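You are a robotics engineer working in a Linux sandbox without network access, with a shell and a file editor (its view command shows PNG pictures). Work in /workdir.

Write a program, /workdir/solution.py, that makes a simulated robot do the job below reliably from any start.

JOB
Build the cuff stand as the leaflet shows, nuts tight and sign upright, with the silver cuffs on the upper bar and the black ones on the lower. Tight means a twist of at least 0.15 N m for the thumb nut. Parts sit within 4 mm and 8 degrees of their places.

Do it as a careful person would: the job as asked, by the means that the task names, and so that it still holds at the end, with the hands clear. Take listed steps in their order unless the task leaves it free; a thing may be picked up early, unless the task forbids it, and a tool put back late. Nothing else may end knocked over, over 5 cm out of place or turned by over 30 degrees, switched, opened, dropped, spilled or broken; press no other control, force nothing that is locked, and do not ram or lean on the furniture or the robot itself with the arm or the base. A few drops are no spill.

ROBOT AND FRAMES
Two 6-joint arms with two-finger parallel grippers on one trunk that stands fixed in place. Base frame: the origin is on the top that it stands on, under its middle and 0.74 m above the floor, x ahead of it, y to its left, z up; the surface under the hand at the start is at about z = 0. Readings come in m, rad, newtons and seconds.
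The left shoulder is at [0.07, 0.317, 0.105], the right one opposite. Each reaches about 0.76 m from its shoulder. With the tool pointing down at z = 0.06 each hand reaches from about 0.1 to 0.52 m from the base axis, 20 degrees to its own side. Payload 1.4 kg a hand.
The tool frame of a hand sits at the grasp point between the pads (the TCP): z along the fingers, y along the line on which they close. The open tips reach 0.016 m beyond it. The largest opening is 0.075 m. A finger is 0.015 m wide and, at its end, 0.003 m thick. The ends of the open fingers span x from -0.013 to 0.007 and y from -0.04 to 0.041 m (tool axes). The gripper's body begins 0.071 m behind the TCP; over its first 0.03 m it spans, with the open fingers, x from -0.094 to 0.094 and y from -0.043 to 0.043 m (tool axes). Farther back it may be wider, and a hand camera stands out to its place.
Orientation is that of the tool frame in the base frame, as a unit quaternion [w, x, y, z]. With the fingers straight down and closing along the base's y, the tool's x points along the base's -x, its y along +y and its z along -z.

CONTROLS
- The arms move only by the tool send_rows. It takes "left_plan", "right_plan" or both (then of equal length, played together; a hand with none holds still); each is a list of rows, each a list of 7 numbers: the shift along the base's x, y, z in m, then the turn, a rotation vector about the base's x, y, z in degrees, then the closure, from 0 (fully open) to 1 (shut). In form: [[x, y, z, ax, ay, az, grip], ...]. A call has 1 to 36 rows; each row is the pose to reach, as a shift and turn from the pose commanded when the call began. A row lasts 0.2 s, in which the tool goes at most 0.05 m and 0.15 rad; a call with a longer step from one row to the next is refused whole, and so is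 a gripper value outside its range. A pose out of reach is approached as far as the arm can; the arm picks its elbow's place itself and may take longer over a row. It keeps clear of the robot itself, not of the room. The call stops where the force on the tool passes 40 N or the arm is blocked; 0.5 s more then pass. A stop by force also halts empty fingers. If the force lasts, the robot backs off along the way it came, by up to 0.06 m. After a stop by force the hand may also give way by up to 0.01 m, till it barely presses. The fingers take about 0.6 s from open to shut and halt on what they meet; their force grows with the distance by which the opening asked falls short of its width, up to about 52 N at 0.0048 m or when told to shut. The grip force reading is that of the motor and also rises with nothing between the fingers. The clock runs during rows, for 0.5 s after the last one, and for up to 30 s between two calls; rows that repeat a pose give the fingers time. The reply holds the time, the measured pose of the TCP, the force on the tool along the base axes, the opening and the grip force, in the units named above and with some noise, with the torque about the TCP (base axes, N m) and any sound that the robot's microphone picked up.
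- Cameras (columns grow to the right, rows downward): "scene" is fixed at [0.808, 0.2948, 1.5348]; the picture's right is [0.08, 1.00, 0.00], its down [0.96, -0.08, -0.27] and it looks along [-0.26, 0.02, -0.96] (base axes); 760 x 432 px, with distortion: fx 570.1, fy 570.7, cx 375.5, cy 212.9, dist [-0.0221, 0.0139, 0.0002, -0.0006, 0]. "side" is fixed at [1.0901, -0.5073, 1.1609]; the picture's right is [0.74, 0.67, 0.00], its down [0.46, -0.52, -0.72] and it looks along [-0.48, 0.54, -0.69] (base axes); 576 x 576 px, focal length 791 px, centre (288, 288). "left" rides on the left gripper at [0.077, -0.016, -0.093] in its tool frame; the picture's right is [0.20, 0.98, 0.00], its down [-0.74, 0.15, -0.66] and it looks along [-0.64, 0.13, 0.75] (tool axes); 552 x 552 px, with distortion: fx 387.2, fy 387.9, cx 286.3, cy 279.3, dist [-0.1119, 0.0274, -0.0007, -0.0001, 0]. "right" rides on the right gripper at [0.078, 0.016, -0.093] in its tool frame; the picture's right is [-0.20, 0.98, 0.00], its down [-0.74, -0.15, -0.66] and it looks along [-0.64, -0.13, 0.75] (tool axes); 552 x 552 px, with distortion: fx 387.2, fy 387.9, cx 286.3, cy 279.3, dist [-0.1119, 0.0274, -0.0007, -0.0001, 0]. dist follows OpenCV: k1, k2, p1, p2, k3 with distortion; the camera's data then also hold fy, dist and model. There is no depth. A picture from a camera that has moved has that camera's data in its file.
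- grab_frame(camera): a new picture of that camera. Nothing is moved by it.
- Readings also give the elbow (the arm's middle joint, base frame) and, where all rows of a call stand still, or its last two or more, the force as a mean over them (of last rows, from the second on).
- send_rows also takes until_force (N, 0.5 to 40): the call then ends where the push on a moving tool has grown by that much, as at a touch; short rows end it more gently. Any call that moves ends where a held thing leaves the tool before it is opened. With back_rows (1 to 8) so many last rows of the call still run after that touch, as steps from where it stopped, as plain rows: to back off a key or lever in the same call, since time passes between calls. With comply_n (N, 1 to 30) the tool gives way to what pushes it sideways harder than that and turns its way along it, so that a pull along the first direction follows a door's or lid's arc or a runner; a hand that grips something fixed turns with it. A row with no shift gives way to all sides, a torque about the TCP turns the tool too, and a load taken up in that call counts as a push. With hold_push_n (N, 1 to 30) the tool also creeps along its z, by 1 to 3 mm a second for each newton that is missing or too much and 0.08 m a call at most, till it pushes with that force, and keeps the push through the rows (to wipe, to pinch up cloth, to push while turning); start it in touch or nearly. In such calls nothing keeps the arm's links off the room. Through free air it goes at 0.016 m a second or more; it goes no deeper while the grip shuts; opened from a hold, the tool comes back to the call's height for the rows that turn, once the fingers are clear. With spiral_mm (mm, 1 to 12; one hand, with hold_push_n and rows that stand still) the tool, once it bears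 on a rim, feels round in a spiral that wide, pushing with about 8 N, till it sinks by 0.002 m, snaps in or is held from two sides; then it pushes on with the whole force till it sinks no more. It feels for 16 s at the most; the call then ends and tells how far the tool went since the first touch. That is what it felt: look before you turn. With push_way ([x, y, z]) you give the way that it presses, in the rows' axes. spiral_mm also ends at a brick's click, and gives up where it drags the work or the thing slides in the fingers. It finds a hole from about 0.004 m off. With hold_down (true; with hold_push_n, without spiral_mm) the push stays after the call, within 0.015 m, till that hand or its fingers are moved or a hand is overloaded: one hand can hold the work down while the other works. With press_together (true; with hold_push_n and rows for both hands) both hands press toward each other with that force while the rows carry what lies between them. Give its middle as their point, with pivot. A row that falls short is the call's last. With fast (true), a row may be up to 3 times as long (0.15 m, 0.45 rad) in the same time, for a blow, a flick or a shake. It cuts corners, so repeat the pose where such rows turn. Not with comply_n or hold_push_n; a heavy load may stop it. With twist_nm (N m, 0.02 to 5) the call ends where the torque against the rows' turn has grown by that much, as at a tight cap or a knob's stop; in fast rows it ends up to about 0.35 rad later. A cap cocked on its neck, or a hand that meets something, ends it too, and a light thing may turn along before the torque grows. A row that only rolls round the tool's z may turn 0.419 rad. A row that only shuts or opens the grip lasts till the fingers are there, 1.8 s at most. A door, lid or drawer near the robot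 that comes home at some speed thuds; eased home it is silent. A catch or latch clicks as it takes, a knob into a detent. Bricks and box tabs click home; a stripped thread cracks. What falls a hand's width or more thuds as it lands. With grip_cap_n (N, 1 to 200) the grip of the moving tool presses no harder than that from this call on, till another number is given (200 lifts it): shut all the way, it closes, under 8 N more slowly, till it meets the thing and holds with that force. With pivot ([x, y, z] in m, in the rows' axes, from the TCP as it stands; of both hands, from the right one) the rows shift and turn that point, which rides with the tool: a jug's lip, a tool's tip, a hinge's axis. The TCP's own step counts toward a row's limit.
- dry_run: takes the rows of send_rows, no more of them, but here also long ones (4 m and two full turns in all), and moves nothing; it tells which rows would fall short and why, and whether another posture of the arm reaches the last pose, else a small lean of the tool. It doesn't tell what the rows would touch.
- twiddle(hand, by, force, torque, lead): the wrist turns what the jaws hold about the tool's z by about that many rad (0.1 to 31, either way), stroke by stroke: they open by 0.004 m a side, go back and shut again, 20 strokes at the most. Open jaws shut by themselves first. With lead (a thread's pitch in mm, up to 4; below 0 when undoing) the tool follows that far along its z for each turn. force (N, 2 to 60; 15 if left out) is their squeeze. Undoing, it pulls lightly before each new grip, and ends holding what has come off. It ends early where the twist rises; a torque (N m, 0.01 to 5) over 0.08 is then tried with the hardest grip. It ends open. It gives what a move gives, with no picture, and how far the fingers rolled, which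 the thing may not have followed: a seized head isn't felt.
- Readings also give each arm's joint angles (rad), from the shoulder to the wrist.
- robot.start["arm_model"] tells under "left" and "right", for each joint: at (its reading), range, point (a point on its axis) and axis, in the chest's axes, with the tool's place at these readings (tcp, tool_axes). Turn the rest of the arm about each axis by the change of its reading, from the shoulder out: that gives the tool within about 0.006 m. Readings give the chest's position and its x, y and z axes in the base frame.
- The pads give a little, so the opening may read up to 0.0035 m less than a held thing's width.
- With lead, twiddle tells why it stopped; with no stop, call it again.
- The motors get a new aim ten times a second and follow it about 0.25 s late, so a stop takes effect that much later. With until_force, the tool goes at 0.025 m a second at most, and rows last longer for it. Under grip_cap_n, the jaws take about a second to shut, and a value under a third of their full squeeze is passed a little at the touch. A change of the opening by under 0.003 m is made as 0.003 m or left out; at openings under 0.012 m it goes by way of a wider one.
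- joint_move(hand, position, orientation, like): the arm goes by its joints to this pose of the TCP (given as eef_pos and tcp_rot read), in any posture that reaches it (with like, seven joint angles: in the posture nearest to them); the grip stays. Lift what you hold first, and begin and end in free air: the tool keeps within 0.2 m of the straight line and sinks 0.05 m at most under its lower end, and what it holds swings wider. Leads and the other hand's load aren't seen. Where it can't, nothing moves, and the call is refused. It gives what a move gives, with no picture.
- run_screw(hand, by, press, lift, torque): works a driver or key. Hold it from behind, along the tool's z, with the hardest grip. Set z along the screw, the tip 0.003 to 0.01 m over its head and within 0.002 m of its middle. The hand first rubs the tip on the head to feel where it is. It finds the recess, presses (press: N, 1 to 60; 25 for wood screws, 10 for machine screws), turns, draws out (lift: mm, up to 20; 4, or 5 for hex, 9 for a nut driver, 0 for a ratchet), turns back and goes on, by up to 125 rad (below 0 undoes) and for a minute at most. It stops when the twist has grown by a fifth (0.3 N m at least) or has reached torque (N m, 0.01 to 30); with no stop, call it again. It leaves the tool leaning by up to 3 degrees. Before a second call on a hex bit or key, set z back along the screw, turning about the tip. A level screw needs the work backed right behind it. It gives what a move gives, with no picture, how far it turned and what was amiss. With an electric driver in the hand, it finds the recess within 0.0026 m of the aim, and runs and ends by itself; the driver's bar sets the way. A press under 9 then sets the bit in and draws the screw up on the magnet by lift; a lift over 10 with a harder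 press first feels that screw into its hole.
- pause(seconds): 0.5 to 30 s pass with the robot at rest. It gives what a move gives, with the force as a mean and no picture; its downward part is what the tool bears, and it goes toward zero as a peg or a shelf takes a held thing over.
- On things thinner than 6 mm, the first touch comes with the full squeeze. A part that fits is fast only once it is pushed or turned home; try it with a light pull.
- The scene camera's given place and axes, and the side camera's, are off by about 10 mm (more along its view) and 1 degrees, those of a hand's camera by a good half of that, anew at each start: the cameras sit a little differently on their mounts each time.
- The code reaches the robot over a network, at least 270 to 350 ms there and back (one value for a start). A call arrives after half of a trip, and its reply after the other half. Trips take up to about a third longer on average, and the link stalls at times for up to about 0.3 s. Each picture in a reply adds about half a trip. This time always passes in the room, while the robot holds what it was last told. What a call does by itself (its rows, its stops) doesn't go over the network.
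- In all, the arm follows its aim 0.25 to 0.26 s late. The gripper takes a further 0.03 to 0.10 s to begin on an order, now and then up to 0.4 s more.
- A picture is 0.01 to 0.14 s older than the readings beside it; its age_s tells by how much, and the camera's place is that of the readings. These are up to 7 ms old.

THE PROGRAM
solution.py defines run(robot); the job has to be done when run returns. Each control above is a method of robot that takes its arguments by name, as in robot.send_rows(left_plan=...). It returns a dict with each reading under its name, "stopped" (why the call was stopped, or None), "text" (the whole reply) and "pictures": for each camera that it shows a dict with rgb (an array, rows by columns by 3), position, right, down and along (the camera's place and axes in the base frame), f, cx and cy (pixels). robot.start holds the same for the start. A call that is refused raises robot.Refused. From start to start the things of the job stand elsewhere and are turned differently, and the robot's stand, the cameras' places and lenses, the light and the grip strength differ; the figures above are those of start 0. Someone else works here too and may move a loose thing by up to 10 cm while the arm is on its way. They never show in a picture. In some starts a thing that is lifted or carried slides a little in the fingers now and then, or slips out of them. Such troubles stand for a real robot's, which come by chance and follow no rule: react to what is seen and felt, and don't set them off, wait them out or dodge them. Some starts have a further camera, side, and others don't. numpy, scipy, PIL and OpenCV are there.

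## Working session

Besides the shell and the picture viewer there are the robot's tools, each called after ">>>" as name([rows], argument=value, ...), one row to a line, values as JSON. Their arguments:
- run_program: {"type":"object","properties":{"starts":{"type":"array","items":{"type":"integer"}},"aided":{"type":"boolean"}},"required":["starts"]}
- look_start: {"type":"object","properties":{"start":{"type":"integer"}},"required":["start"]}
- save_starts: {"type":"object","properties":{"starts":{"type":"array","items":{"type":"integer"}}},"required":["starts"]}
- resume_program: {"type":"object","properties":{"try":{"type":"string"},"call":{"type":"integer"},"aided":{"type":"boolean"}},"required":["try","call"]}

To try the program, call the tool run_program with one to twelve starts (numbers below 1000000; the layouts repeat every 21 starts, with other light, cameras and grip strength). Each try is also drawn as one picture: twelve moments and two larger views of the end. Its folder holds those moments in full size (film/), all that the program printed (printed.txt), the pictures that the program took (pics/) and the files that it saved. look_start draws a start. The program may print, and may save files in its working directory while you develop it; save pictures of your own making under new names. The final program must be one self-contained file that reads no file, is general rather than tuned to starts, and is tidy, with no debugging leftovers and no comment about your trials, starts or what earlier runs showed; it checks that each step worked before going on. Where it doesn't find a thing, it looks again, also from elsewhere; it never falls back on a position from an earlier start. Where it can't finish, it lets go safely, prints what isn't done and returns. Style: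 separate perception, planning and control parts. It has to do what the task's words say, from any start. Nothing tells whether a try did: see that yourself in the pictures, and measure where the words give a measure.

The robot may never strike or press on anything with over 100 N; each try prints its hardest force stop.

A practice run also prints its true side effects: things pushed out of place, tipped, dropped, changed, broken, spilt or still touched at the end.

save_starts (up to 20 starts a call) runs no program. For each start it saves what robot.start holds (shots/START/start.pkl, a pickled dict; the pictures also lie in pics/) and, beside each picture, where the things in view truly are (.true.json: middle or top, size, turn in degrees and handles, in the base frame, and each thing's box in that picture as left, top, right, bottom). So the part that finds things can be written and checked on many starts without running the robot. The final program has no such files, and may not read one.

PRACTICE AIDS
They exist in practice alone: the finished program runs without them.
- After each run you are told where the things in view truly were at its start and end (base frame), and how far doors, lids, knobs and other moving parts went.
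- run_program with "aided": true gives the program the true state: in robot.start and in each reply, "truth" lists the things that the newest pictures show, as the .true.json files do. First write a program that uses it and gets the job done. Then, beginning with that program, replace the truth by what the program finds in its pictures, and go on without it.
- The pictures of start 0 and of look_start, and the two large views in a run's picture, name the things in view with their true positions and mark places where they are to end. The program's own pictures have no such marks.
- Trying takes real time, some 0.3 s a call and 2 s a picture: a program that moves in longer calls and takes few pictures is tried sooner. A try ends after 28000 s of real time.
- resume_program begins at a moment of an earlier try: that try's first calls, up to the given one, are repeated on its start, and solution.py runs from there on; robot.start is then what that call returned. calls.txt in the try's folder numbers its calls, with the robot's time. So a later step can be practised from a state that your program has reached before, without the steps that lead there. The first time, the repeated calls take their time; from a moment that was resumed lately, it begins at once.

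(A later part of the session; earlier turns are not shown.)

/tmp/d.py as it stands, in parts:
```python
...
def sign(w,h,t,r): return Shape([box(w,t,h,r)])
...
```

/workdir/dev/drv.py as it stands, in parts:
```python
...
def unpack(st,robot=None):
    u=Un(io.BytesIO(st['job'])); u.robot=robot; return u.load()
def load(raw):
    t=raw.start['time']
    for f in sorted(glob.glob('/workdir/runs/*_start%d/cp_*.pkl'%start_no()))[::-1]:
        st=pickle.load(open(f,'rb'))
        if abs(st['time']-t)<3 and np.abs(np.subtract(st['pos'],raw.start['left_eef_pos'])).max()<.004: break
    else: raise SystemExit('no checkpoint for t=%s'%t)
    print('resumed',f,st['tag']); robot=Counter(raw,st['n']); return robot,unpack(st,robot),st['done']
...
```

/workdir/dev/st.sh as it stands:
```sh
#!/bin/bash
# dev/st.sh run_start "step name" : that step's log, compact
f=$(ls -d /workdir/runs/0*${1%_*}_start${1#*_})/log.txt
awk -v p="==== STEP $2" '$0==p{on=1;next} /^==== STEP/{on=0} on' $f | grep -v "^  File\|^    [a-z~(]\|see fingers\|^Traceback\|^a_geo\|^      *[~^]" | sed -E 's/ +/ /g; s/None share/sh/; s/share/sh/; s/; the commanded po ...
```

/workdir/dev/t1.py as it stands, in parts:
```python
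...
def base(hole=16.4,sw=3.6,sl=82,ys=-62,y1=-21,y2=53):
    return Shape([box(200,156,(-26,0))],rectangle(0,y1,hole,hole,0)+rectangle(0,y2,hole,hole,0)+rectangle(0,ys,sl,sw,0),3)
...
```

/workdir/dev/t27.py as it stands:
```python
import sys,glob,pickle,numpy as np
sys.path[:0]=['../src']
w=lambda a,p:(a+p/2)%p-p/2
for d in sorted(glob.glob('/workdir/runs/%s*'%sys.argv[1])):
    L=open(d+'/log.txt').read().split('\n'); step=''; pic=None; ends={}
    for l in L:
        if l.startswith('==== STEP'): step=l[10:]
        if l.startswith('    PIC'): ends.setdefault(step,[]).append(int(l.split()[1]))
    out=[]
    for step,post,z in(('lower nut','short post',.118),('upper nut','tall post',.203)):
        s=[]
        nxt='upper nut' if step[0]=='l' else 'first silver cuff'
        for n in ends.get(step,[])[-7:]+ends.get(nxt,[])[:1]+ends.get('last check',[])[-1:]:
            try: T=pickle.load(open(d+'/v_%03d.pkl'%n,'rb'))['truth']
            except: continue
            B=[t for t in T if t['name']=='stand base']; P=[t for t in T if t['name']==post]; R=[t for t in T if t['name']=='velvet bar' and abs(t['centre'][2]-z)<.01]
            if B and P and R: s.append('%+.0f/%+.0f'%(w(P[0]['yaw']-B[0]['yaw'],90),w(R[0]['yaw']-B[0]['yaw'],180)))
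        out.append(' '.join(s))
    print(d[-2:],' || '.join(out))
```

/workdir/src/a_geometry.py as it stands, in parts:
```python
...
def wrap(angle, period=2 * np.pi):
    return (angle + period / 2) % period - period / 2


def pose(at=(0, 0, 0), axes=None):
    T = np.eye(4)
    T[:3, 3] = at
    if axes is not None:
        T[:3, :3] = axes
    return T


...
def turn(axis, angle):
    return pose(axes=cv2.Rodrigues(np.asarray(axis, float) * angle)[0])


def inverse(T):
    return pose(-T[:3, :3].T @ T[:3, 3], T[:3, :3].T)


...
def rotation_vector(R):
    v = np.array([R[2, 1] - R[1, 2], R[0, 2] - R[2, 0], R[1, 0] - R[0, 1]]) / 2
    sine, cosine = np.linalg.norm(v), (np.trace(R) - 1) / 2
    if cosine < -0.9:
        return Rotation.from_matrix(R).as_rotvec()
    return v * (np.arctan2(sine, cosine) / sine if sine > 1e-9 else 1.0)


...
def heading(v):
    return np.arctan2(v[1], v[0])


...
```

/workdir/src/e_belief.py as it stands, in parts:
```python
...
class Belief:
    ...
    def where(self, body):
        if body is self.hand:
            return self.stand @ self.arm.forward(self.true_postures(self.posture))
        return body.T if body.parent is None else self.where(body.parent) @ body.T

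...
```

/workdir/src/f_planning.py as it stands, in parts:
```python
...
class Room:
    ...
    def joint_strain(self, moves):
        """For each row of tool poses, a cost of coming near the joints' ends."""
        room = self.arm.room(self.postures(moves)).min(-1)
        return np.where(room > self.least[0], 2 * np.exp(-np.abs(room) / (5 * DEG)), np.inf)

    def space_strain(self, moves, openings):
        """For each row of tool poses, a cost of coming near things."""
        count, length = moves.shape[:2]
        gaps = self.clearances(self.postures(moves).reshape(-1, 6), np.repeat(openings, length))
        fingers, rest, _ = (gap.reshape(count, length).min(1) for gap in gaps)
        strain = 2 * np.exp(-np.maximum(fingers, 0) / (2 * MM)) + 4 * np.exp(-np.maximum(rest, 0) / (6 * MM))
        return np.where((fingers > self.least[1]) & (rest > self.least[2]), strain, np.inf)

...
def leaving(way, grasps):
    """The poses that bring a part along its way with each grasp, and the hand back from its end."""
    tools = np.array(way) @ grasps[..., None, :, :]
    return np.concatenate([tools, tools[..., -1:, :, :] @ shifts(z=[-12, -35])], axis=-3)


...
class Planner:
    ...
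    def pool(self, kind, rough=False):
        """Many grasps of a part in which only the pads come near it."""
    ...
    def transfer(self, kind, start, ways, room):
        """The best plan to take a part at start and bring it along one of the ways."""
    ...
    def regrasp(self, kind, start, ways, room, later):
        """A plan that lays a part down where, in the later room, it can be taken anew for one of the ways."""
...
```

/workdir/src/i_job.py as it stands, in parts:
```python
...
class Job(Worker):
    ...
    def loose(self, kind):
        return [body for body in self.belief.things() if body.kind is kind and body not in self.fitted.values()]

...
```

```bash
cd /workdir && python3 dev/ov.py 47_129 2 1 565 685 712 738 && cat src/e2_eyes.py
```

```text
from e_belief import *  # dev


# ----------------------------------------------------------------------------------------------
# Perception: what the hand camera tells about things whose places are roughly known
# ----------------------------------------------------------------------------------------------

def plausible(expected, T, covariance):
    off = motion_between(expected, T)
    return off @ np.linalg.solve(covariance, off) < 20


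def floored(information, covariance):
    """The information that is left when a further error is reckoned with."""
    return information @ np.linalg.inv(np.eye(6) + covariance @ information)


class Eyes:
    def __init__(self, robot, belief):
        self.robot, self.belief = robot, belief
        self.picture = self.hand = self.fingers = self.board_tone = None
        self.given_mount = inverse(read_pose(robot.start)) @ Picture(robot.start['pictures']['left']).given_pose
        belief.place(belief.camera, self.given_mount, spread((3, 4, 5.5), 0.4), belief.hand)

    def snap(self):
        belief = self.belief
        self.picture = Picture(self.robot.grab_frame(camera='left')['pictures']['left'])
        belief.arrive(belief.arm.backward(self.picture.given_pose @ inverse(self.given_mount)))
        self.hand, self.fingers = hand_shape(belief.opening)

    def screens(self, body):
        """What may hide the body, in the camera's axes."""
        belief = self.belief
        eye = inverse(belief.where(belief.camera))
        others = [(other.kind.shape, eye @ belief.where(other), 0.7 * MM) for other in belief.things()
                  if other is not body and other.kind is not BOARD]
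        return [(self.hand, inverse(belief.camera.T), 0.8 * MM), *others]

    def share_in_view(self, body):
        """How much of the body's edges should show in the picture."""
        T, shape = self.belief.between(self.belief.camera, body).T, body.kind.shape
        if not self.picture.contains(self.picture.project(carry(T, shape.points))).any():
            return 0.0
        shown = len(Sight(self.picture, shape, T, self.screens(body)).points)
        return shown / max(len(shape.seen_from(inverse(T)[:3, 3])), 1)

    def see_fingers(self):
        frame = self.belief.between(self.belief.camera, self.belief.hand)
        match = match_edges(self.picture, self.fingers, frame.T, self.belief.doubt(frame) + spread(0.3, 0.1))
        note('fingers', match, frame)  # dev
        if match.share > 0.6:
            self.belief.observe(frame, match.T, floored(match.information, spread(0.1, 0.03)))

    def see(self, body, slack=None):
        """Whether the body shows about where it is believed to be; if so, the belief is sharpened.

        Slack is the covariance of a move that it may have made since it was last seen."""
        belief, kind, screens = self.belief, body.kind, self.screens(body)
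        frame = belief.between(belief.camera, body)
        doubt = 2 * belief.doubt(frame) + spread(0.5, 0.2)
        match, moved = match_edges(self.picture, kind.shape, frame.T, doubt, screens), 0
        if slack is not None:
            other = match_edges(self.picture, kind.shape, frame.T, doubt + slack, screens)
            off = motion_between(frame.T, other.T)
            surprise = off @ floored(other.information, doubt) @ off
            if surprise > 12 and (other.share > match.share + 0.04 or not plausible(frame.T, match.T, doubt)):
                note('(tight)', match, frame)  # dev
                match, moved = other, slack
        seen = match.share > kind.least_share and match.count > 15 and plausible(frame.T, match.T, doubt + moved)
        seen = seen and (not kind.material or self.looks_right(body, match.T))
        note(body.name, match, frame, seen, belief)  # dev
        if seen:
            blur = kind.blur + (spread(0.3, 0.8) if body.parent is belief.hand else 0)
            belief.loosen(body, moved)
            belief.observe(frame, match.T, floored(match.information, blur))
        return seen

    def tones_at(self, body, points):
        """The picture's tones at those of the points on a body (camera's axes) that show."""
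        shown = points[self.picture.shows(points, self.screens(body))]
        return tones_of(sample(self.picture.rgb, self.picture.project(shown)))

    def looks_right(self, body, T):
        """Whether the picture has the body's colour within its outline at T."""
        belief, shape = self.belief, body.kind.shape
        board = self.tones_at(belief.board, carry(belief.between(belief.camera, belief.board).T, BOARD.spots))
        if len(board) > 20:
            self.board_tone = np.median(board, axis=0)
        own = self.tones_at(body, carry(T, 0.8 * shape.points + 0.2 * shape.corners.mean(0)))
        if self.board_tone is None or not len(own):
            return False
        print('      tone', body.name, np.round(np.median(own, axis=0) - self.board_tone, 2), round(unlikeness(np.median(own, axis=0) - self.board_tone, body.kind.material), 1))  # dev
        return unlikeness(np.median(own, axis=0) - self.board_tone, body.kind.material) < 13

    def see_lying(self, body):
        """The same for a loose thing, which may lie tilted on an edge, or have rolled."""
        belief = self.belief
        from_its_end = abs(unit(belief.between(body, belief.camera).T[:3, 3])[0]) > np.cos(55 * DEG)
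        if from_its_end and self.share_in_view(body) > 0.7:
            self.choose_stance(body, body.kind.rolls)
        return self.see(body, level_spread(belief.where(body), (4, 4, 7), (14, 14, 6)))

    def recognise(self, body):
        """The same for a thing that was only sighted from afar, and may lie in any of its stances."""
        if not any(other.parent is body for other in self.belief.things()):
            self.choose_stance(body, body.kind.stances + body.kind.tumbles * body.fallen)
        return self.see_lying(body)

    def choose_stance(self, body, stances):
        belief, screens = self.belief, self.screens(body)

        def merit(stance):
            frame = belief.between(belief.camera, body) @ stance
            slack = level_spread(belief.where(body) @ stance, (2, 2, 4), (7, 7, 2))
            match = match_edges(self.picture, body.kind.shape, frame.T, 2 * belief.doubt(frame) + slack, screens)
            note('(stance %s)' % np.round(rotation_vector(stance[:3, :3]) / DEG), match, frame)  # dev
            off = motion_between(frame.T, match.T)[3:]
            return match.share - 0.15 * np.linalg.norm(off) - 0.04 * min(apart(pose(), stance)[1], 1.2)

        if len(stances) > 1:
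            belief.attach(body, body.parent, max(stances, key=merit))


def note(name, match, frame, seen=None, belief=None):  # dev
    K = np.repeat([1000, 57.3], 3)  # dev
    print('      see', name, seen, 'share %.2f n %d' % (match.share, match.count), 'off', np.round(motion_between(frame.T, match.T) * K, 1), '' if belief is None else 'sd %s' % np.round(np.sqrt(np.diag(belief.doubt(frame))) * K, 1))  # dev
```

View /workdir/dev/m.png

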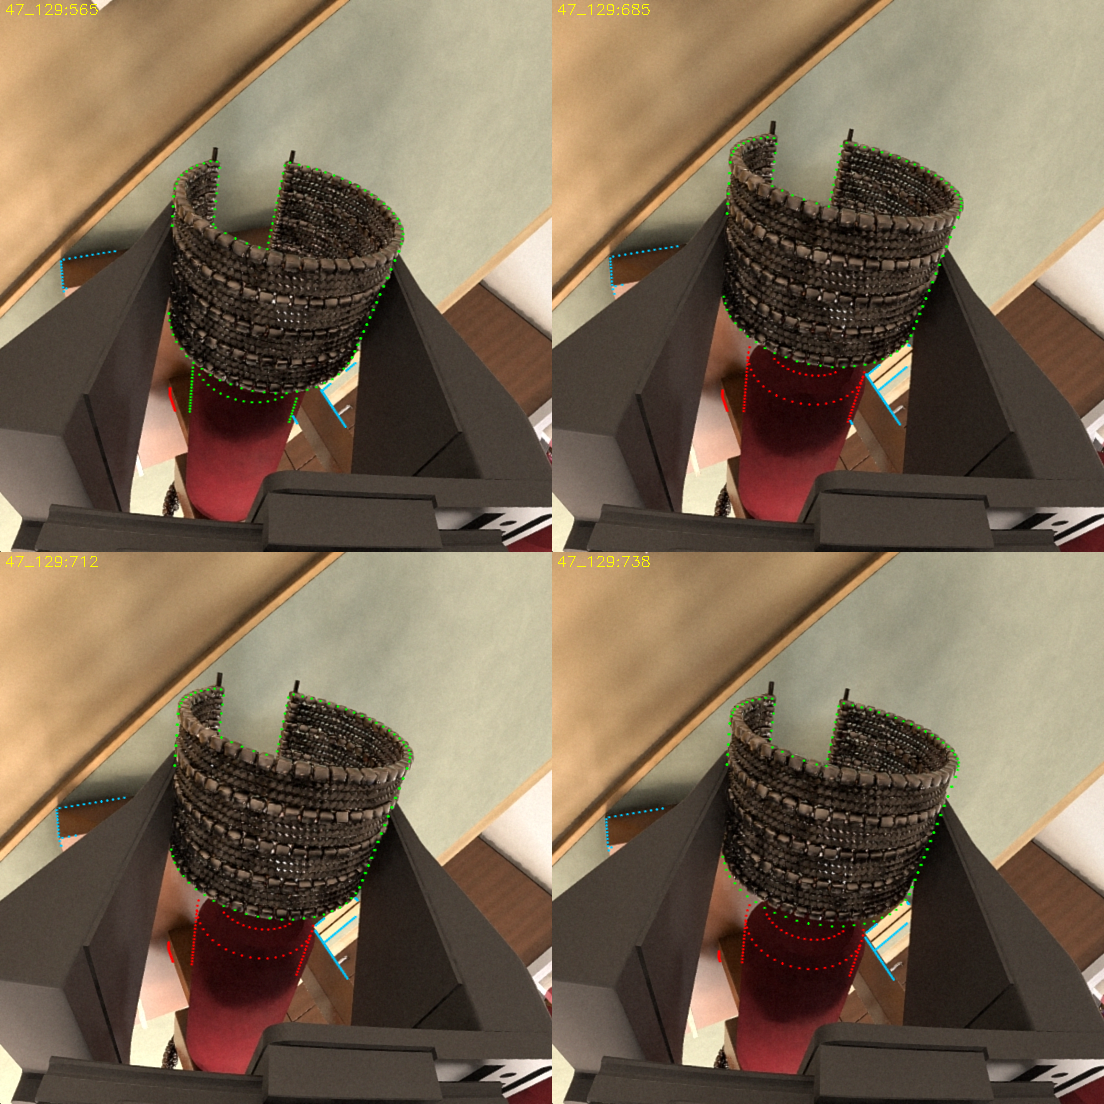

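```bash
cd /workdir/dev && cat > t37.py <<'EOF'
"""how many pool grasps serve the last cuffs"""
import sys; sys.path[:0]=['../src']
from drv import *
np.set_printoptions(suppress=True,precision=1,linewidth=200)
for d in sorted(sum((glob.glob('/workdir/runs/%s*'%a) for a in sys.argv[1:]),[])):
    st=[s for s in (pickle.load(open(f,'rb')) for f in sorted(glob.glob(d+'/cp_*.pkl'))) if s['tag']=='second silver cuff']
    if not st: continue
    job=unpack(st[0]); b=job.belief; pl=job.planner; pool=pl.pool(BLACK_CUFF)
    out=b.base.T[:3,3]-b.foot.T[:3,3]
    txt='%s r %.2f bear %.0f skew %.0f n %d'%(d[-3:],np.hypot(*out[:2]),heading(out)/DEG,wrap(heading(b.base.T[:3,1])-heading(out))/DEG,len(pool.T))
    for name in('lower bar','upper bar'): txt+=' %.1f'%(wrap(heading((inverse(b.base.T)@b.where(job.fitted[name]))[:3,0]),np.pi)/DEG)
    for straight in(0,1):
        if straight:
            for name in('lower bar','upper bar'):
                bar=job.fitted[name]; a=wrap(heading((inverse(b.base.T)@b.where(bar))[:3,0]),np.pi); bar.T=bar.T@turn(Z,-a*np.sign(b.where(bar)[2,2]))
        room=pl.room(*job.loose(BLACK_CUFF))
        for step in LEAFLET[-2:]:
            ways=[b.where(job.fitted[step.seat])@step.way@t for t in step.kind.twins]
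            moves=np.array([leaving(w,pool.T) for w in ways]); j=room.joint_strain(moves); ok=np.isfinite(j)
            s=room.space_strain(moves[ok],np.tile(pool.width+LET_GO,(2,1))[ok]); c=np.sort((s+j[ok]+np.tile(pool.cost,(2,1))[ok]))
            txt+=' | %d/%d best %.1f 20th %.1f'%(np.isfinite(c).sum(),ok.sum(),c[0],c[19])
    print(txt,flush=True)
EOF
time python3 t37.py 047
```

```text
127 r 0.32 bear 22 skew -34 n 964 -1.4 -4.1 | 197/1022 best 1.4 20th 1.5 | 60/383 best 1.3 20th 1.5 | 235/1040 best 1.3 20th 1.4 | 60/386 best 1.3 20th 1.5
128 r 0.27 bear 5 skew 44 n 960 -1.0 0.8 | 50/392 best 1.3 20th 1.5 | 66/801 best 1.5 20th 1.8 | 49/391 best 1.3 20th 1.5 | 65/773 best 1.5 20th 1.8
129 r 0.26 bear 14 skew 36 n 989 -4.9 2.5 | 66/483 best 1.3 20th 1.5 | 16/945 best 3.3 20th inf | 61/474 best 1.3 20th 1.5 | 37/919 best 1.9 20th 2.7
133 r 0.28 bear 9 skew 35 n 1045 -3.0 -5.3 | 74/515 best 1.3 20th 1.5 | 237/1037 best 1.4 20th 1.5 | 71/506 best 1.3 20th 1.5 | 231/1020 best 1.4 20th 1.6
134 r 0.27 bear 5 skew -53 n 998 -0.1 -1.8 | 67/533 best 1.6 20th 2.0 | 46/437 best 1.3 20th 1.6 | 67/534 best 1.6 20th 2.0 | 46/437 best 1.3 20th 1.6
135 r 0.29 bear 11 skew 36 n 962 -2.2 2.4 | 58/429 best 1.3 20th 1.4 | 97/967 best 1.6 20th 1.8 | 57/426 best 1.3 20th 1.5 | 69/947 best 1.5 20th 1.7
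137 r 0.29 bear 32 skew 53 n 1006 -3.7 -0.7 | 49/436 best 1.3 20th 1.5 | 58/744 best 1.8 20th 2.6 | 45/429 best 1.3 20th 1.6 | 71/635 best 1.5 20th 1.7
142 r 0.29 bear 11 skew 33 n 1012 -0.1 -0.4 | 64/439 best 1.3 20th 1.4 | 62/1078 best 1.5 20th 1.8 | 64/439 best 1.3 20th 1.4 | 62/1080 best 1.5 20th 1.8
143 r 0.28 bear 2 skew 32 n 936 -2.9 -0.4 | 72/462 best 1.3 20th 1.5 | 187/952 best 1.5 20th 1.6 | 67/454 best 1.3 20th 1.5 | 160/950 best 1.5 20th 1.7
144 r 0.29 bear 8 skew 35 n 1020 -2.1 -1.9 | 63/473 best 1.3 20th 1.5 | 189/1136 best 1.4 20th 1.5 | 59/464 best 1.3 20th 1.6 | 141/1108 best 1.4 20th 1.6
145 r 0.29 bear 9 skew 34 n 1012 -1.2 -0.8 | 74/467 best 1.3 20th 1.4 | 83/1088 best 1.5 20th 1.8 | 73/460 best 1.3 20th 1.4 | 82/1071 best 1.5 20th 1.8
146 r 0.27 bear 24 skew -39 n 990 -0.2 -0.1 | 204/954 best 1.5 20th 1.8 | 66/483 best 1.3 20th 1.5 | 205/956 best 1.5 20th 1.8 | 66/483 best 1.3 20th 1.5
real	1m4.375s
user	0m59.936s
sys	0m4.374s
```

```bash
cd /workdir/dev && cat > t38.py <<'EOF'
"""does a regrasp plan for the last cuff hold up under noise"""
import sys; sys.path[:0]=['../src']
from drv import *
np.set_printoptions(suppress=True,precision=1,linewidth=200)
d=glob.glob('/workdir/runs/047_start129')[0]
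st=[s for s in (pickle.load(open(f,'rb')) for f in sorted(glob.glob(d+'/cp_*.pkl'))) if s['tag']=='first black cuff']
rng=np.random.default_rng(0)
for straight in(0,1):
  for size in(1,3):
    job=unpack(st[0]); b=job.belief; pl=job.planner; step=LEAFLET[-1]; kind=step.kind
    ps=[]
    for _ in range(size): pl.pools={}; ps.append(pl.pool(kind))
    pl.pools[kind,False]=Grasp(*(np.concatenate(x) for x in zip(*ps)))
    if straight:
        for name in('lower bar','upper bar'):
            bar=job.fitted[name]; a=wrap(heading((inverse(b.base.T)@b.where(bar))[:3,0]),np.pi); bar.T=bar.T@turn(Z,-a*np.sign(b.where(bar)[2,2]))
    body=job.loose(kind)[0]; room=pl.room(body); ways=[b.where(job.fitted[step.seat])@step.way@t for t in kind.twins]
    for rep in range(3):
        t0=time.time(); p=pl.regrasp(kind,b.where(body),ways,room,room); t1=time.time()
        res=[]
        for k in range(8):
            T=p.way[-1]@pose(rng.normal(0,[1.5,1.5,.5])*MM)@turn(Z,rng.normal(0,1.5)*DEG)@turn(X,rng.normal(0,.5)*DEG)@turn(Y,rng.normal(0,.5)*DEG)
            q=pl.transfer(kind,T,ways,room); res.append(q.cost)
        print(straight,size,'%.1f'%p.cost,np.array(res),'%.1fs %.1fs'%(t1-t0,(time.time()-t1)/8), '' if q.grasp is None else (rotation_vector(q.grasp.T[:3,:3])/DEG,q.grasp.T[:3,3]*1000,q.grasp.opening),flush=True)
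EOF
time python3 t38.py
```

```text
0 1 4.9 [4.  4.2 4.3 4.1 4.2 4.2 4.  4.2] 2.7s 0.7s (array([   1.2, -172. ,  -39.7]), array([ 0.5, -2.3,  4.7]), np.float64(0.075))
0 1 5.0 [4.1 4.  4.  4.1 4.  4.1 4.1 4.2] 3.1s 0.9s (array([   1.2, -172. ,  -39.7]), array([ 0.5, -2.3,  4.7]), np.float64(0.075))
0 1 5.4 [4.4 4.  4.2 4.1 4.1 4.2 4.3 4.1] 3.3s 0.6s (array([   1.2, -172. ,  -39.7]), array([ 0.5, -2.3,  4.7]), np.float64(0.075))
0 3 4.8 [4.2 4.2 4.3 3.9 4.  4.  4.  3.9] 6.1s 1.4s (array([   1.7, -170.7,  -39.4]), array([-0. , -2.5,  5.2]), np.float64(0.07400000000000001))
0 3 5.0 [4.  4.  3.9 4.1 4.2 4.2 4.2 4. ] 7.7s 1.5s (array([   2. , -169.7,  -39.2]), array([-2.4, -2.3,  4.7]), np.float64(0.075))
0 3 4.8 [4.  4.  3.9 4.1 4.  4.1 4.3 4.3] 6.6s 1.6s (array([   1.7, -170.7,  -39.4]), array([-0. , -2.5,  5.2]), np.float64(0.07400000000000001))
1 1 3.6 [3.1 2.8 2.8 2.9 2.7 2.8 2.8 2.8] 3.7s 0.8s (array([   4.9, -161.1,  -37.2]), array([-6.9, -2.5,  5.1]), np.float64(0.075))
1 1 3.7 [2.5 2.7 2.9 2.6 2.6 2.7 2.7 2.8] 3.9s 1.4s (array([153.1,   4. ,  17.2]), array([-3.2,  2.5,  5.1]), np.float64(0.075))
1 1 3.6 [2.8 2.8 2.7 2.9 2.8 2.9 2.8 2.8] 2.9s 0.5s (array([   4.9, -161.1,  -37.2]), array([-6.9, -2.5,  5.1]), np.float64(0.075))
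1 3 3.6 [2.6 2.6 2.8 2.5 2.6 2.5 3.  2.5] 5.9s 1.0s (array([   3.8, -164.4,  -38. ]), array([ 1.2, -2.5,  5.1]), np.float64(0.07400000000000001))
1 3 3.5 [2.6 2.5 2.5 2.4 2.7 2.7 2.9 2.6] 6.7s 1.2s (array([   3.8, -164.4,  -38. ]), array([ 1.2, -2.5,  5.1]), np.float64(0.07400000000000001))
1 3 3.5 [2.6 2.7 2.5 2.6 2.7 2.7 2.5 2.5] 6.2s 1.3s (array([   3.8, -164.4,  -38. ]), array([ 1.2, -2.5,  5.1]), np.float64(0.07400000000000001))
real	2m44.458s
user	2m43.590s
sys	0m0.806s
```

```bash
cd /workdir && cat dev/x7.py; ls -d runs/04[89]*; cat runs/048*/printed.txt | cut -c1-220 | head -40; grep -n "CHECKPOINT" runs/047_start133/log.txt runs/047_start129/log.txt | cut -c1-120; cd dev; python3 t27.py 047
```

```text
from drv import *
def run(robot):
    K=np.repeat([1000,57.3],3); np.set_printoptions(suppress=True,precision=2)
    print('start',motion_between(CAMERA_MOUNT,inverse(read_pose(robot.start))@Picture(robot.start['pictures']['left']).given_pose)*K)
    for k in range(4):
        r=robot.send_rows(left_plan=[[0,0,0.005,3,4,7,0],[0,0,0.01,4,5,8,0]])
        g=robot.grab_frame(camera='left')
        if k==0: print([x for x in g])
        P=Picture(g['pictures']['left']).given_pose
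        print('prev',motion_between(CAMERA_MOUNT,inverse(read_pose(r))@P)*K, 'own', motion_between(CAMERA_MOUNT,inverse(read_pose(g))@P)*K if 'left_eef_pos' in g else None)
runs/048_start133
resumed /workdir/runs/047_start133/cp_0690.pkl upper nut
[1.24 1.42 1.58 1.6  1.66] [[-0.87  0.    0.49  0.07]
 [ 0.08  0.99  0.14 -0.  ]
 [-0.49  0.16 -0.86  0.  ]
 [ 0.    0.    0.    1.  ]]
before base [(-45.0, 0.022)] post [(-46.0, 0.126)] bar [(-50.0, 0.203)] nut [(63.0, 0.232), (75.0, 0.147)] F [-2.1, -2.0, -1.2] T [0.06, -0.04, 0.08]
gripped base [(-45.0, 0.022)] post [(-46.0, 0.126)] bar [(-50.0, 0.203)] nut [(63.0, 0.232), (75.0, 0.147)] F [0.2, 0.5, 0.4] T [-0.01, 0.0, -0.02]
turn 2 base [(-45.0, 0.022)] post [(-44.0, 0.126)] bar [(-49.0, 0.203)] nut [(65.0, 0.232), (75.0, 0.147)] F [-3.8, -0.2, -0.3] T [-0.01, -0.07, -0.06]
turn 4 base [(-45.0, 0.022)] post [(-43.0, 0.126)] bar [(-47.0, 0.203)] nut [(66.0, 0.232), (75.0, 0.147)] F [-0.9, 0.6, 0.2] T [-0.02, -0.01, -0.17]
turn 6 base [(-45.0, 0.022)] post [(-42.0, 0.126)] bar [(-47.0, 0.203)] nut [(67.0, 0.232), (75.0, 0.147)] F [-6.6, -0.5, -0.4] T [-0.04, -0.17, -0.33]
turn 8 base [(-45.0, 0.022)] post [(-42.0, 0.126)] bar [(-45.0, 0.203)] nut [(69.0, 0.232), (75.0, 0.147)] F [-2.5, 0.4, -0.4] T [-0.05, -0.02, -0.46]
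turn 10 base [(-45.0, 0.022)] post [(-42.0, 0.126)] bar [(-43.0, 0.203)] nut [(71.0, 0.232), (75.0, 0.147)] F [0.3, 0.8, 2.1] T [-0.04, 0.1, -0.42]
turn 12 base [(-45.0, 0.022)] post [(-42.0, 0.126)] bar [(-41.0, 0.203)] nut [(72.0, 0.232), (75.0, 0.147)] F [-4.0, 1.2, 0.1] T [0.03, 0.08, -0.44]
turn 8 base [(-45.0, 0.022)] post [(-43.0, 0.126)] bar [(-42.0, 0.203)] nut [(72.0, 0.232), (75.0, 0.147)] F [5.6, 0.9, 4.8] T [0.02, 0.17, 0.04]
turn 4 base [(-45.0, 0.022)] post [(-46.0, 0.126)] bar [(-46.0, 0.203)] nut [(68.0, 0.232), (75.0, 0.147)] F [3.8, -0.2, 1.9] T [0.03, 0.05, 0.09]
turn 0 base [(-45.0, 0.022)] post [(-49.0, 0.126)] bar [(-48.0, 0.203)] nut [(66.0, 0.232), (75.0, 0.147)] F [0.2, -1.7, -0.5] T [-0.01, -0.08, 0.38]
turn -4 base [(-45.0, 0.022)] post [(-49.0, 0.126)] bar [(-52.0, 0.203)] nut [(62.0, 0.232), (75.0, 0.147)] F [-4.3, -2.0, -1.3] T [0.05, -0.23, 0.44]
turn 4 base [(-45.0, 0.022)] post [(-44.0, 0.126)] bar [(-47.0, 0.203)] nut [(67.0, 0.232), (75.0, 0.147)] F [-4.3, 0.0, 1.2] T [0.0, -0.05, -0.13]
released base [(-45.0, 0.022)] post [(-44.0, 0.126)] bar [(-47.0, 0.203)] nut [(67.0, 0.232), (75.0, 0.147)] F [0.7, -1.1, -3.0] T [0.01, -0.03, 0.1]
runs/047_start133/log.txt:161:== CHECKPOINT finding the parts call 31 t 98.0 cpu 53
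runs/047_start133/log.txt:232:== CHECKPOINT placing the base call 68 t 201.7 cpu 89
runs/047_start133/log.txt:261:== CHECKPOINT making room call 86 t 244.4 cpu 103
runs/047_start133/log.txt:306:== CHECKPOINT sign call 109 t 288.8 cpu 110
runs/047_start133/log.txt:369:== CHECKPOINT short post call 151 t 374.4 cpu 126
runs/047_start133/log.txt:433:== CHECKPOINT tall post call 193 t 457.2 cpu 141
runs/047_start133/log.txt:493:== CHECKPOINT lower bar call 227 t 524.5 cpu 150
runs/047_start133/log.txt:992:== CHECKPOINT upper bar call 504 t 997.9 cpu 228
runs/047_start133/log.txt:1160:== CHECKPOINT lower nut call 597 t 1282.2 cpu 247
runs/047_start133/log.txt:1314:== CHECKPOINT upper nut call 690 t 1551.6 cpu 263
runs/047_start133/log.txt:1383:== CHECKPOINT first silver cuff call 721 t 1618.7 cpu 278
runs/047_start133/log.txt:1441:== CHECKPOINT second silver cuff call 751 t 1674.4 cpu 287
runs/047_start133/log.txt:1508:== CHECKPOINT first black cuff call 780 t 1734.2 cpu 299
runs/047_start133/log.txt:1568:== CHECKPOINT second black cuff call 809 t 1806.3 cpu 310
runs/047_start133/log.txt:1624:== CHECKPOINT last check call 824 t 1834.5 cpu 317
runs/047_start129/log.txt:106:== CHECKPOINT finding the parts call 25 t 75.5 cpu 39
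runs/047_start129/log.txt:129:== CHECKPOINT placing the base call 40 t 123.3 cpu 59
runs/047_start129/log.txt:207:== CHECKPOINT making room call 76 t 215.3 cpu 93
runs/047_start129/log.txt:253:== CHECKPOINT sign call 99 t 260.4 cpu 101
runs/047_start129/log.txt:318:== CHECKPOINT short post call 140 t 347.6 cpu 120
runs/047_start129/log.txt:380:== CHECKPOINT tall post call 182 t 424.3 cpu 134
runs/047_start129/log.txt:433:== CHECKPOINT lower bar call 213 t 489.5 cpu 143
runs/047_start129/log.txt:483:== CHECKPOINT upper bar call 244 t 550.9 cpu 153
runs/047_start129/log.txt:673:== CHECKPOINT lower nut call 355 t 858.4 cpu 175
runs/047_start129/log.txt:814:== CHECKPOINT upper nut call 441 t 1107.2 cpu 189
runs/047_start129/log.txt:879:== CHECKPOINT first silver cuff call 468 t 1164.2 cpu 203
runs/047_start129/log.txt:947:== CHECKPOINT second silver cuff call 495 t 1219.9 cpu 219
runs/047_start129/log.txt:1028:== CHECKPOINT first black cuff call 533 t 1282.7 cpu 232
27 -1/-1 -1/-1 -1/-1 -1/+0 -2/-1 -2/-1 -2/-1 -2/-1 -1/+0 || -2/-2 -2/-2 -2/-1 -2/-1 -2/-1 -2/-1 -2/-3 -2/-4 -2/-4
28 -1/+0 -1/+0 -2/-2 -2/-2 -2/-2 -2/-2 -1/-1 +1/+2 +1/+2 || -3/-3 -2/-3 -3/-3 -3/-3 -3/-3 -3/+1 -2/+1 -3/+1 -3/+1
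29 -2/-2 -3/-3 -3/-4 -3/-5 -3/-5 -1/-4 -1/-4 || -1/+0 -1/+0 -2/-1 -2/-2 -2/-2 -2/-2 -1/+3 -1/+3
33 -2/-3 -2/-3 -3/-3 -3/-4 -3/-4 -2/-4 -1/-3 +0/-2 +0/-2 || -3/-2 -3/-2 -3/-2 -3/-2 -3/-2 -3/-2 -2/-7 -1/-5 -1/-6
34 -1/-1 -1/-1 -2/-3 -3/-3 -3/-3 -3/-2 -1/+0 +1/+1 +2/+2 || -3/-3 -3/-2 -2/-2 -3/-2 -3/-2 -3/-2 -1/+0 -2/-1 -2/-1
35 -2/-2 -2/-2 -2/-2 -2/-2 -2/-1 -2/-1 -2/-2 +1/+2 +1/+2 || -2/-4 -2/-4 -2/-3 -2/-3 -2/-3 -2/+2 -2/+2 -1/+3 -1/+3
37 -2/-2 -2/-2 -2/-2 -2/-3 -2/-3 -2/-3 -2/-3 +1/-1 +1/-1 || -2/-1 -2/-1 -2/-1 -2/-1 -2/-2 -2/-2 -2/-2 +0/+0 +0/+0
42 -2/-2 -2/-2 -2/-2 -2/-2 -2/-2 -2/-2 +1/+0 +1/+0 +1/+0 || -2/-1 -2/-1 -2/-1 -2/-1 -2/-1 -2/-1 -1/+1 -1/+0 -1/+0
43 -2/-2 -2/-2 -2/-5 -2/-5 -2/-5 -3/-5 +0/-3 +1/-2 +1/-2 || -1/-1 -2/-1 -3/-2 -3/-1 -2/-1 -3/-2 -2/-1 -1/+0 -1/-1
44 -3/-3 -3/-3 -3/-2 -3/-2 -3/-2 -3/-2 -2/-1 -1/+0 +0/+0 || -1/-2 -1/-2 -2/-2 -2/-1 -2/-1 -2/-1 -2/-1 -2/-1 -2/-1
45 -1/-1 -1/-1 -1/-1 -2/-3 -2/-2 -2/-2 -1/-1 +1/+1 +1/+1 || -1/-1 -2/-2 -2/-2 -2/-2 -2/-2 -2/-2 -2/-2 -1/-1 -1/-1
46 -1/+0 -1/+0 -2/-2 -2/-2 -2/-2 -2/-2 +0/+0 +0/+0 +0/+0 || -1/-1 -1/-1 -2/-2 -2/-2 -2/-1 -2/-2 -1/-1 +0/+0 +0/+0
```

```bash
cd /workdir && bash dev/st.sh 47_133 "upper nut" | tail -32 | cut -c1-170; cat src/e_belief.py | sed -n 1,190p
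```

```text
 > 17 rows t 1494.2 [0.9 -1.3 -2.] [0.2 -0.6 1.2 -1.4 -0.3 -0.6] F [-2.9, 1.9, -4.4] T [-0.04, -0.03, -0.05] w 0.0346 0.2
 PIC 669
 see bar True sh 0.96 n 218 off [0.4 0.3 -0.3 -0.3 -0. 0.1] sd [3. 3. 0.5 1. 1. 1.4]
 see tall post True sh 0.99 n 46 off [0.5 0.1 0.1 0.2 -0.1 -0.8] sd [0.6 0.8 0.3 0.3 0.2 1.4]
 see nut True sh 0.91 n 102 off [-0. -0.1 -0. -0.1 -0. -0.1] sd [0.7 0.3 0.6 0.3 0.3 1.3]
STROKE 16 [-0.18 0.27 198.01] 0.1971 [0.04 0.06 0.08 0.09 0.07 0.11 0.08 0.08 0.09 0.08 0.09 0.05 0.11 0.11 0.15 0.07]
 > 2 rows t 1497.1 [1. -0.6 -0.8] [0. -0.3 0.6 -0.9 -0.2 -0.4] F [-3.2, 2.3, -4.5] T [-0.02, -0.06, -0.06] w 0.0346 0.1
 > 17 rows t 1501.4 [-1.4 2. -2.8] [-0.1 -0.5 1. -0.8 0.6 0.3] F [-3.0, -5.1, 0.0] T [0.07, -0.02, 0.12] w 0.0224 28.5
 > 17 rows t 1505.7 [-0.2 -0.6 -1.9] [0.1 -0.4 0.9 -0.7 -0.1 -0.4] F [-4.0, 1.4, -3.9] T [-0.03, -0.02, -0.05] w 0.0354 0.1
 > 17 rows t 1510.0 [-0.9 2.3 -2.4] [-0.2 -0.1 0.5 -0.4 0.6 0.2] F [-3.3, -3.8, 0.8] T [0.06, 0.03, 0.12] w 0.0221 25.5
 > 17 rows t 1514.3 [0.8 -0.4 -1.8] [0.1 -0.5 1.1 -1.2 0. -0.3] F [-5.4, 2.3, -5.4] T [-0.08, -0.04, -0.12] w 0.0351 0.0
 > 17 rows t 1518.6 [-0.6 2.5 -2.3] [-0.1 -0.2 0.6 -0.6 0.7 0.6] F [-2.3, -4.2, 0.3] T [0.08, 0.01, 0.14] w 0.0221 26.6
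 > 17 rows t 1522.9 [0.4 -0. -1.2] [-0.1 -0.6 1. -1.2 -0.4 -0.8] F [-3.9, 2.2, -4.6] T [-0.04, -0.04, -0.1] w 0.0351 0.1
 > 17 rows t 1527.1 [-0.9 1.9 -2.] [-0.2 -0.4 0.8 -0.8 0.5 0.8] F [-2.9, -2.6, -0.1] T [0.09, 0.05, 0.23] w 0.0221 27.6
 > 17 rows t 1531.6 [0.3 -1. -1.6] [0.1 -0.3 0.7 -0.6 -0.2 -0.4] F [4.1, 0.0, 3.2] T [0.0, 0.1, -0.04] w 0.0351 0.0
 PIC 679
 see bar True sh 0.96 n 216 off [-0.1 0.3 0. -0.2 -0.1 -5.5] sd [3. 3. 0.5 1. 1. 1.4]
 see tall post True sh 0.99 n 45 off [0.3 0.3 0.1 0.1 -0. -0.] sd [0.6 0.8 0.3 0.3 0.2 1.4]
 see nut True sh 0.97 n 78 off [0.6 -0.1 -0.1 -0.1 0.1 0.1] sd [0.7 0.3 0.6 0.3 0.3 1.3]
STROKE 20 [-0.2 0.21 196.87] 0.1971 [0.04 0.06 0.08 0.09 0.07 0.11 0.08 0.08 0.09 0.08 0.09 0.05 0.11 0.11 0.15 0.07 0.12 0.12 0.14 0.23]
 > 2 rows t 1534.5 [-0. -0.3 -1.1] [0. -0.2 0.5 -0.4 -0.1 -0.3] F [3.8, -1.3, 3.9] T [-0.08, 0.04, -0.03] w 0.0351 0.2
 > 2 rows t 1536.3 [-0. 0.3 -0.8] [0.1 -0.2 0.5 -0.5 0.2 -0.3] F [-0.2, 0.0, 0.9] T [0.07, 0.03, 0.0] w 0.022 57.2
 > 3 rows t 1537.8 [-0.7 1.4 -1.] [-0. -0.2 0.6 -0.3 0.6 0.8] F [3.8, -2.5, 5.1] T [0.01, 0.14, 0.21] w 0.022 56.9
 > 3 rows t 1539.3 [-0.5 1.2 -0.9] [0.1 0.1 0.3 0.2 0.9 1.3] F [0.4, -1.7, 0.8] T [0.13, 0.07, 0.28] w 0.022 57.1
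 > 3 rows t 1540.9 [-0.8 1.2 -0.8] [0.1 0.1 0.1 0.3 0.9 1.6] F [4.2, -1.6, 2.0] T [0.17, 0.03, 0.25] w 0.022 56.7
 > 3 rows t 1542.4 [-1.1 2. -1.3] [-0. -0.3 0.8 -0.4 1. 1.4] F [2.9, -2.7, 4.0] T [0.1, 0.08, 0.37] w 0.022 57.3
 > 3 rows t 1543.9 [-1.1 1.1 -1.2] [0.2 -0.3 0.8 -0.2 1.1 1.8] F [2.6, -2.8, 4.4] T [0.04, 0.1, 0.34] w 0.022 56.8
 > 3 rows t 1545.3 [-1.1 1.1 -1.3] [0.3 -0.3 0.8 -0.2 1.5 2.2] F [3.2, -1.5, 3.9] T [0.1, 0.09, 0.41] w 0.022 57.1
 > 12 rows t 1548.8 [0.5 0.7 -0.6] [-0.1 -0.1 0.3 -0.4 0.2 0.4] F [-2.3, -1.8, -3.4] T [-0.02, -0.01, 0.05] w 0.035 0.0
 > 4 rows t 1550.5 [1.1 1.1 -1.6] [-0.1 0. 0.4 -0.6 0.2 0.4] F [1.3, -0.3, -3.0] T [0.0, -0.08, 0.07] w 0.035 0.1
 > 1 rows t 1551.6 [1.2 1.1 -1.5] [-0.1 0.1 0.4 -0.5 0.2 0.4] F [0.0, -0.4, -2.4] T [0.0, -0.05, 0.05] w 0.035 0.0
== CHECKPOINT upper nut call 690 t 1551.6 cpu 263
from c_vision import *  # dev


# ----------------------------------------------------------------------------------------------
# Perception: one Kalman filter over the arm's errors, the cameras' places and the things' poses
# ----------------------------------------------------------------------------------------------

def adjoint(T):
    """Carries a small motion from a pose's own axes to those that the pose is given in."""
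    A = np.kron(np.eye(2), T[:3, :3])
    A[:3, 3:] = np.cross(T[:3, 3], T[:3, :3].T).T
    return A


def level_spread(T, shifts_mm, turns_deg):
    """Like spread, but given along the world's axes for a thing at T."""
    A = np.kron(np.eye(2), T[:3, :3].T)
    return A @ spread(shifts_mm, turns_deg) @ A.T


class Frame:
    """A pose, with its small motion for a change in each of the filter's unknowns."""

    def __init__(self, T, gain):
        self.T, self.gain = T, gain

    def __matmul__(self, other):
        T, gain = (other.T, other.gain) if isinstance(other, Frame) else (other, 0)
        return Frame(self.T @ T, adjoint(inverse(T)) @ self.gain + gain)

    def inverse(self):
        return Frame(inverse(self.T), -adjoint(self.T) @ self.gain)


MISSING, SIGHTED, SURE = range(3)

LEAFLET_CORNER = Shape([box((-200, 0), 600, (0, 300))], spacing=500)
TRUNK = Shape([prism(12, [(0, 100), (90, 100)]), prism(12, [(0, 50), (900, 50)])], spacing=500)
FOOT_PLATE = Shape([box((-40, 45), 204, (0, 8)), prism(12, [(0, 100), (60, 100)])], spacing=500)
OTHER_ARM = Shape([box((-110, 400), 150, (-300, 130))], spacing=500)


class Body:
    """Something with a pose of its own, which is given in its parent's axes or the world's."""
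    fallen = False

    def __init__(self, name, kind, slot):
        self.name, self.kind, self.slot = name, kind, slot
        self.T = self.parent = self.sighting = None
        self.state = MISSING

    @property
    def placed(self):
        return self.T is not None and (self.parent is None or self.parent.slot is None or self.parent.placed)

    @property
    def balls(self):
        """The balls that stand for it, in its parent's axes."""
        return np.c_[carry(self.T, self.kind.balls[:, :3]), self.kind.balls[:, 3]]


class Belief:
    OFFSET_DOUBT = np.array([1.5, 1.5, 1.5, 2.5, 2.5, 2.5]) * DEG
    FLEX = np.array([0, 0.05, 0.05, 0.4, 0.4, 0.4]) * DEG
    PLAY = np.array([0, 0, 0, 0.1, 0.1, 0.1]) * DEG
    WOBBLE = np.array([0.08, 0.05, 0.06, 0.12, 0.12, 0.12]) * DEG

    def __init__(self, arm, posture, other_hand):
        self.arm, self.posture, self.opening, self.load = arm, posture, FULL_OPENING, 0.0
        self.other_hand = other_hand
        self.errors = np.array([np.zeros(6), self.FLEX, self.PLAY, np.zeros(6)])
        self.P = np.diag(np.r_[self.OFFSET_DOUBT, 0.7 * self.FLEX, 0.8 * self.PLAY, self.WOBBLE] ** 2)
        self.bodies = []
        self.hand = Body('hand', None, None)
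        self.foot, self.camera, self.scene = self.add('foot'), self.add('hand camera'), self.add('scene camera')
        self.board, self.sign = self.add('board', BOARD), self.add('sign', SIGN)
        self.stock = [self.add(name, kind) for name, kind in STOCK]
        self.base, self.holder = (next(body for body in self.stock if body.kind is kind) for kind in (BASE, HOLDER))
        self.place(self.foot, pose(arm.foot), spread((8, 5, 3), (0.5, 0.8, 0.3)))
        self.sign_in_holder()

    def add(self, name, kind=None):
        body = Body(name, kind, slice(len(self.P), len(self.P) + 6))
        self.P = np.pad(self.P, (0, 6))
        self.bodies.append(body)
        return body

    def sign_in_holder(self):
        self.place(self.sign, INTO_HOLDER[-1], spread((2, 0.7, 0.4), (2, 0.3, 0.5)), self.holder)

    def things(self):
        return [body for body in self.bodies if body.kind and body.placed]

    def fixtures(self):
        """Shapes and poses of what is to be kept clear of besides: the leaflet behind the board, and the robot."""
        placed = [(TRUNK, pose()), (FOOT_PLATE, pose(self.arm.foot)), (OTHER_ARM, self.other_hand)]
        if self.board.T is not None:
            corners = carry(self.board.T, BOARD.shape.corners)
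            rear, edge = corners[:, 0].min(), max(corners[:, 1].mean() + 0.03, self.arm.foot[1] + 0.1)
            placed.append((LEAFLET_CORNER, shift(rear - 0.01, edge + 0.3) @ turn(Y, -27 * DEG)))
        return placed

    def place(self, body, T, covariance, parent=None, state=SURE):
        """Forgets all about the body and starts from this pose."""
        body.T, body.parent, body.state, body.sighting = T, parent, state, None
        self.P[body.slot], self.P[:, body.slot] = 0, 0
        self.loosen(body, covariance)

    def loosen(self, body, covariance):
        self.P[body.slot, body.slot] += covariance

    def attach(self, body, parent, stance=pose()):
        """From now on the body moves with that parent, or with nothing; it may be given another stance."""
        frame = (self.frame(body) if parent is None else self.between(parent, body)) @ stance
        change = np.eye(len(self.P))
        change[body.slot] = frame.gain
        self.P = change @ self.P @ change.T
        body.T, body.parent = frame.T, parent

    def snapshot(self):
        return self.P.copy(), self.errors.copy(), [body.T for body in self.bodies]

    def restore(self, snapshot):
        self.P, self.errors, poses = snapshot
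        for body, T in zip(self.bodies, poses):
            body.T = T

    def arrive(self, posture):
        """A new reading of the joints; the more a joint has turned, the less its wobble is known."""
        turned = np.abs(posture - self.posture)
        kept = np.r_[np.ones(18), np.exp(-turned / 0.05 - turned.max() / 0.3), np.ones(len(self.P) - 24)]
        self.P *= np.outer(kept, kept)
        self.P[18:24, 18:24] += np.diag(self.WOBBLE ** 2 * (1 - kept[18:24] ** 2))
        self.errors[3] *= kept[18:24]
        self.posture = posture

    def _error_terms(self, postures):
        torques = self.arm.weight_torques(postures, self.load)
        return np.stack([np.ones_like(torques), torques, np.tanh(torques / 0.05), np.ones_like(torques)], axis=-2)

    def true_postures(self, readings):
        return readings + (self._error_terms(readings) * self.errors).sum(-2)

    def readings_for(self, postures):
        guess = 2 * postures - self.true_postures(postures)
        return guess + postures - self.true_postures(guess)

    @property
    def stand(self):
        """Carries the arm's own axes to the world's."""
        return self.foot.T @ pose(-self.arm.foot)

    def frame(self, body):
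        gain = np.zeros((6, len(self.P)))
        if body is self.hand:
            tools = self.arm.forward(self.true_postures(self.posture) + 1e-5 * np.eye(7, 6, -1))
            joints = np.array([motion_between(tools[0], T) / 1e-5 for T in tools[1:]]).T
            gain[:, :24] = np.hstack([joints * terms for terms in self._error_terms(self.posture)])
            return self.frame(self.foot) @ pose(-self.arm.foot) @ Frame(tools[0], gain)
        gain[:, body.slot] = np.eye(6)
        own = Frame(body.T, gain)
        return own if body.parent is None else self.frame(body.parent) @ own

    def between(self, origin, body):
        return self.frame(origin).inverse() @ self.frame(body)

    def where(self, body):
        if body is self.hand:
            return self.stand @ self.arm.forward(self.true_postures(self.posture))
        return body.T if body.parent is None else self.where(body.parent) @ body.T

    def doubt(self, frame):
        return frame.gain @ self.P @ frame.gain.T

    def spot_doubt(self, body, origin=None):
        """How far the body's origin may be off, in the world or from another body."""
        frame = self.frame(body) if origin is None else self.between(origin, body)
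        return np.sqrt(np.trace(self.doubt(frame)[:3, :3]))

    def observe(self, frame, T, information):
        """Takes in that the frame is at T, as surely as the information matrix says."""
        weight = information @ np.linalg.inv(np.eye(6) + self.doubt(frame) @ information)
        blend_in = self.P @ frame.gain.T @ weight
        change = blend_in @ motion_between(frame.T, T)
        self.P = self.P - blend_in @ frame.gain @ self.P
        self.P = (self.P + self.P.T) / 2
        self.errors += change[:24].reshape(4, 6)
        for body in self.bodies:
            if body.T is not None:
                body.T = nudged(body.T, change[body.slot])
```

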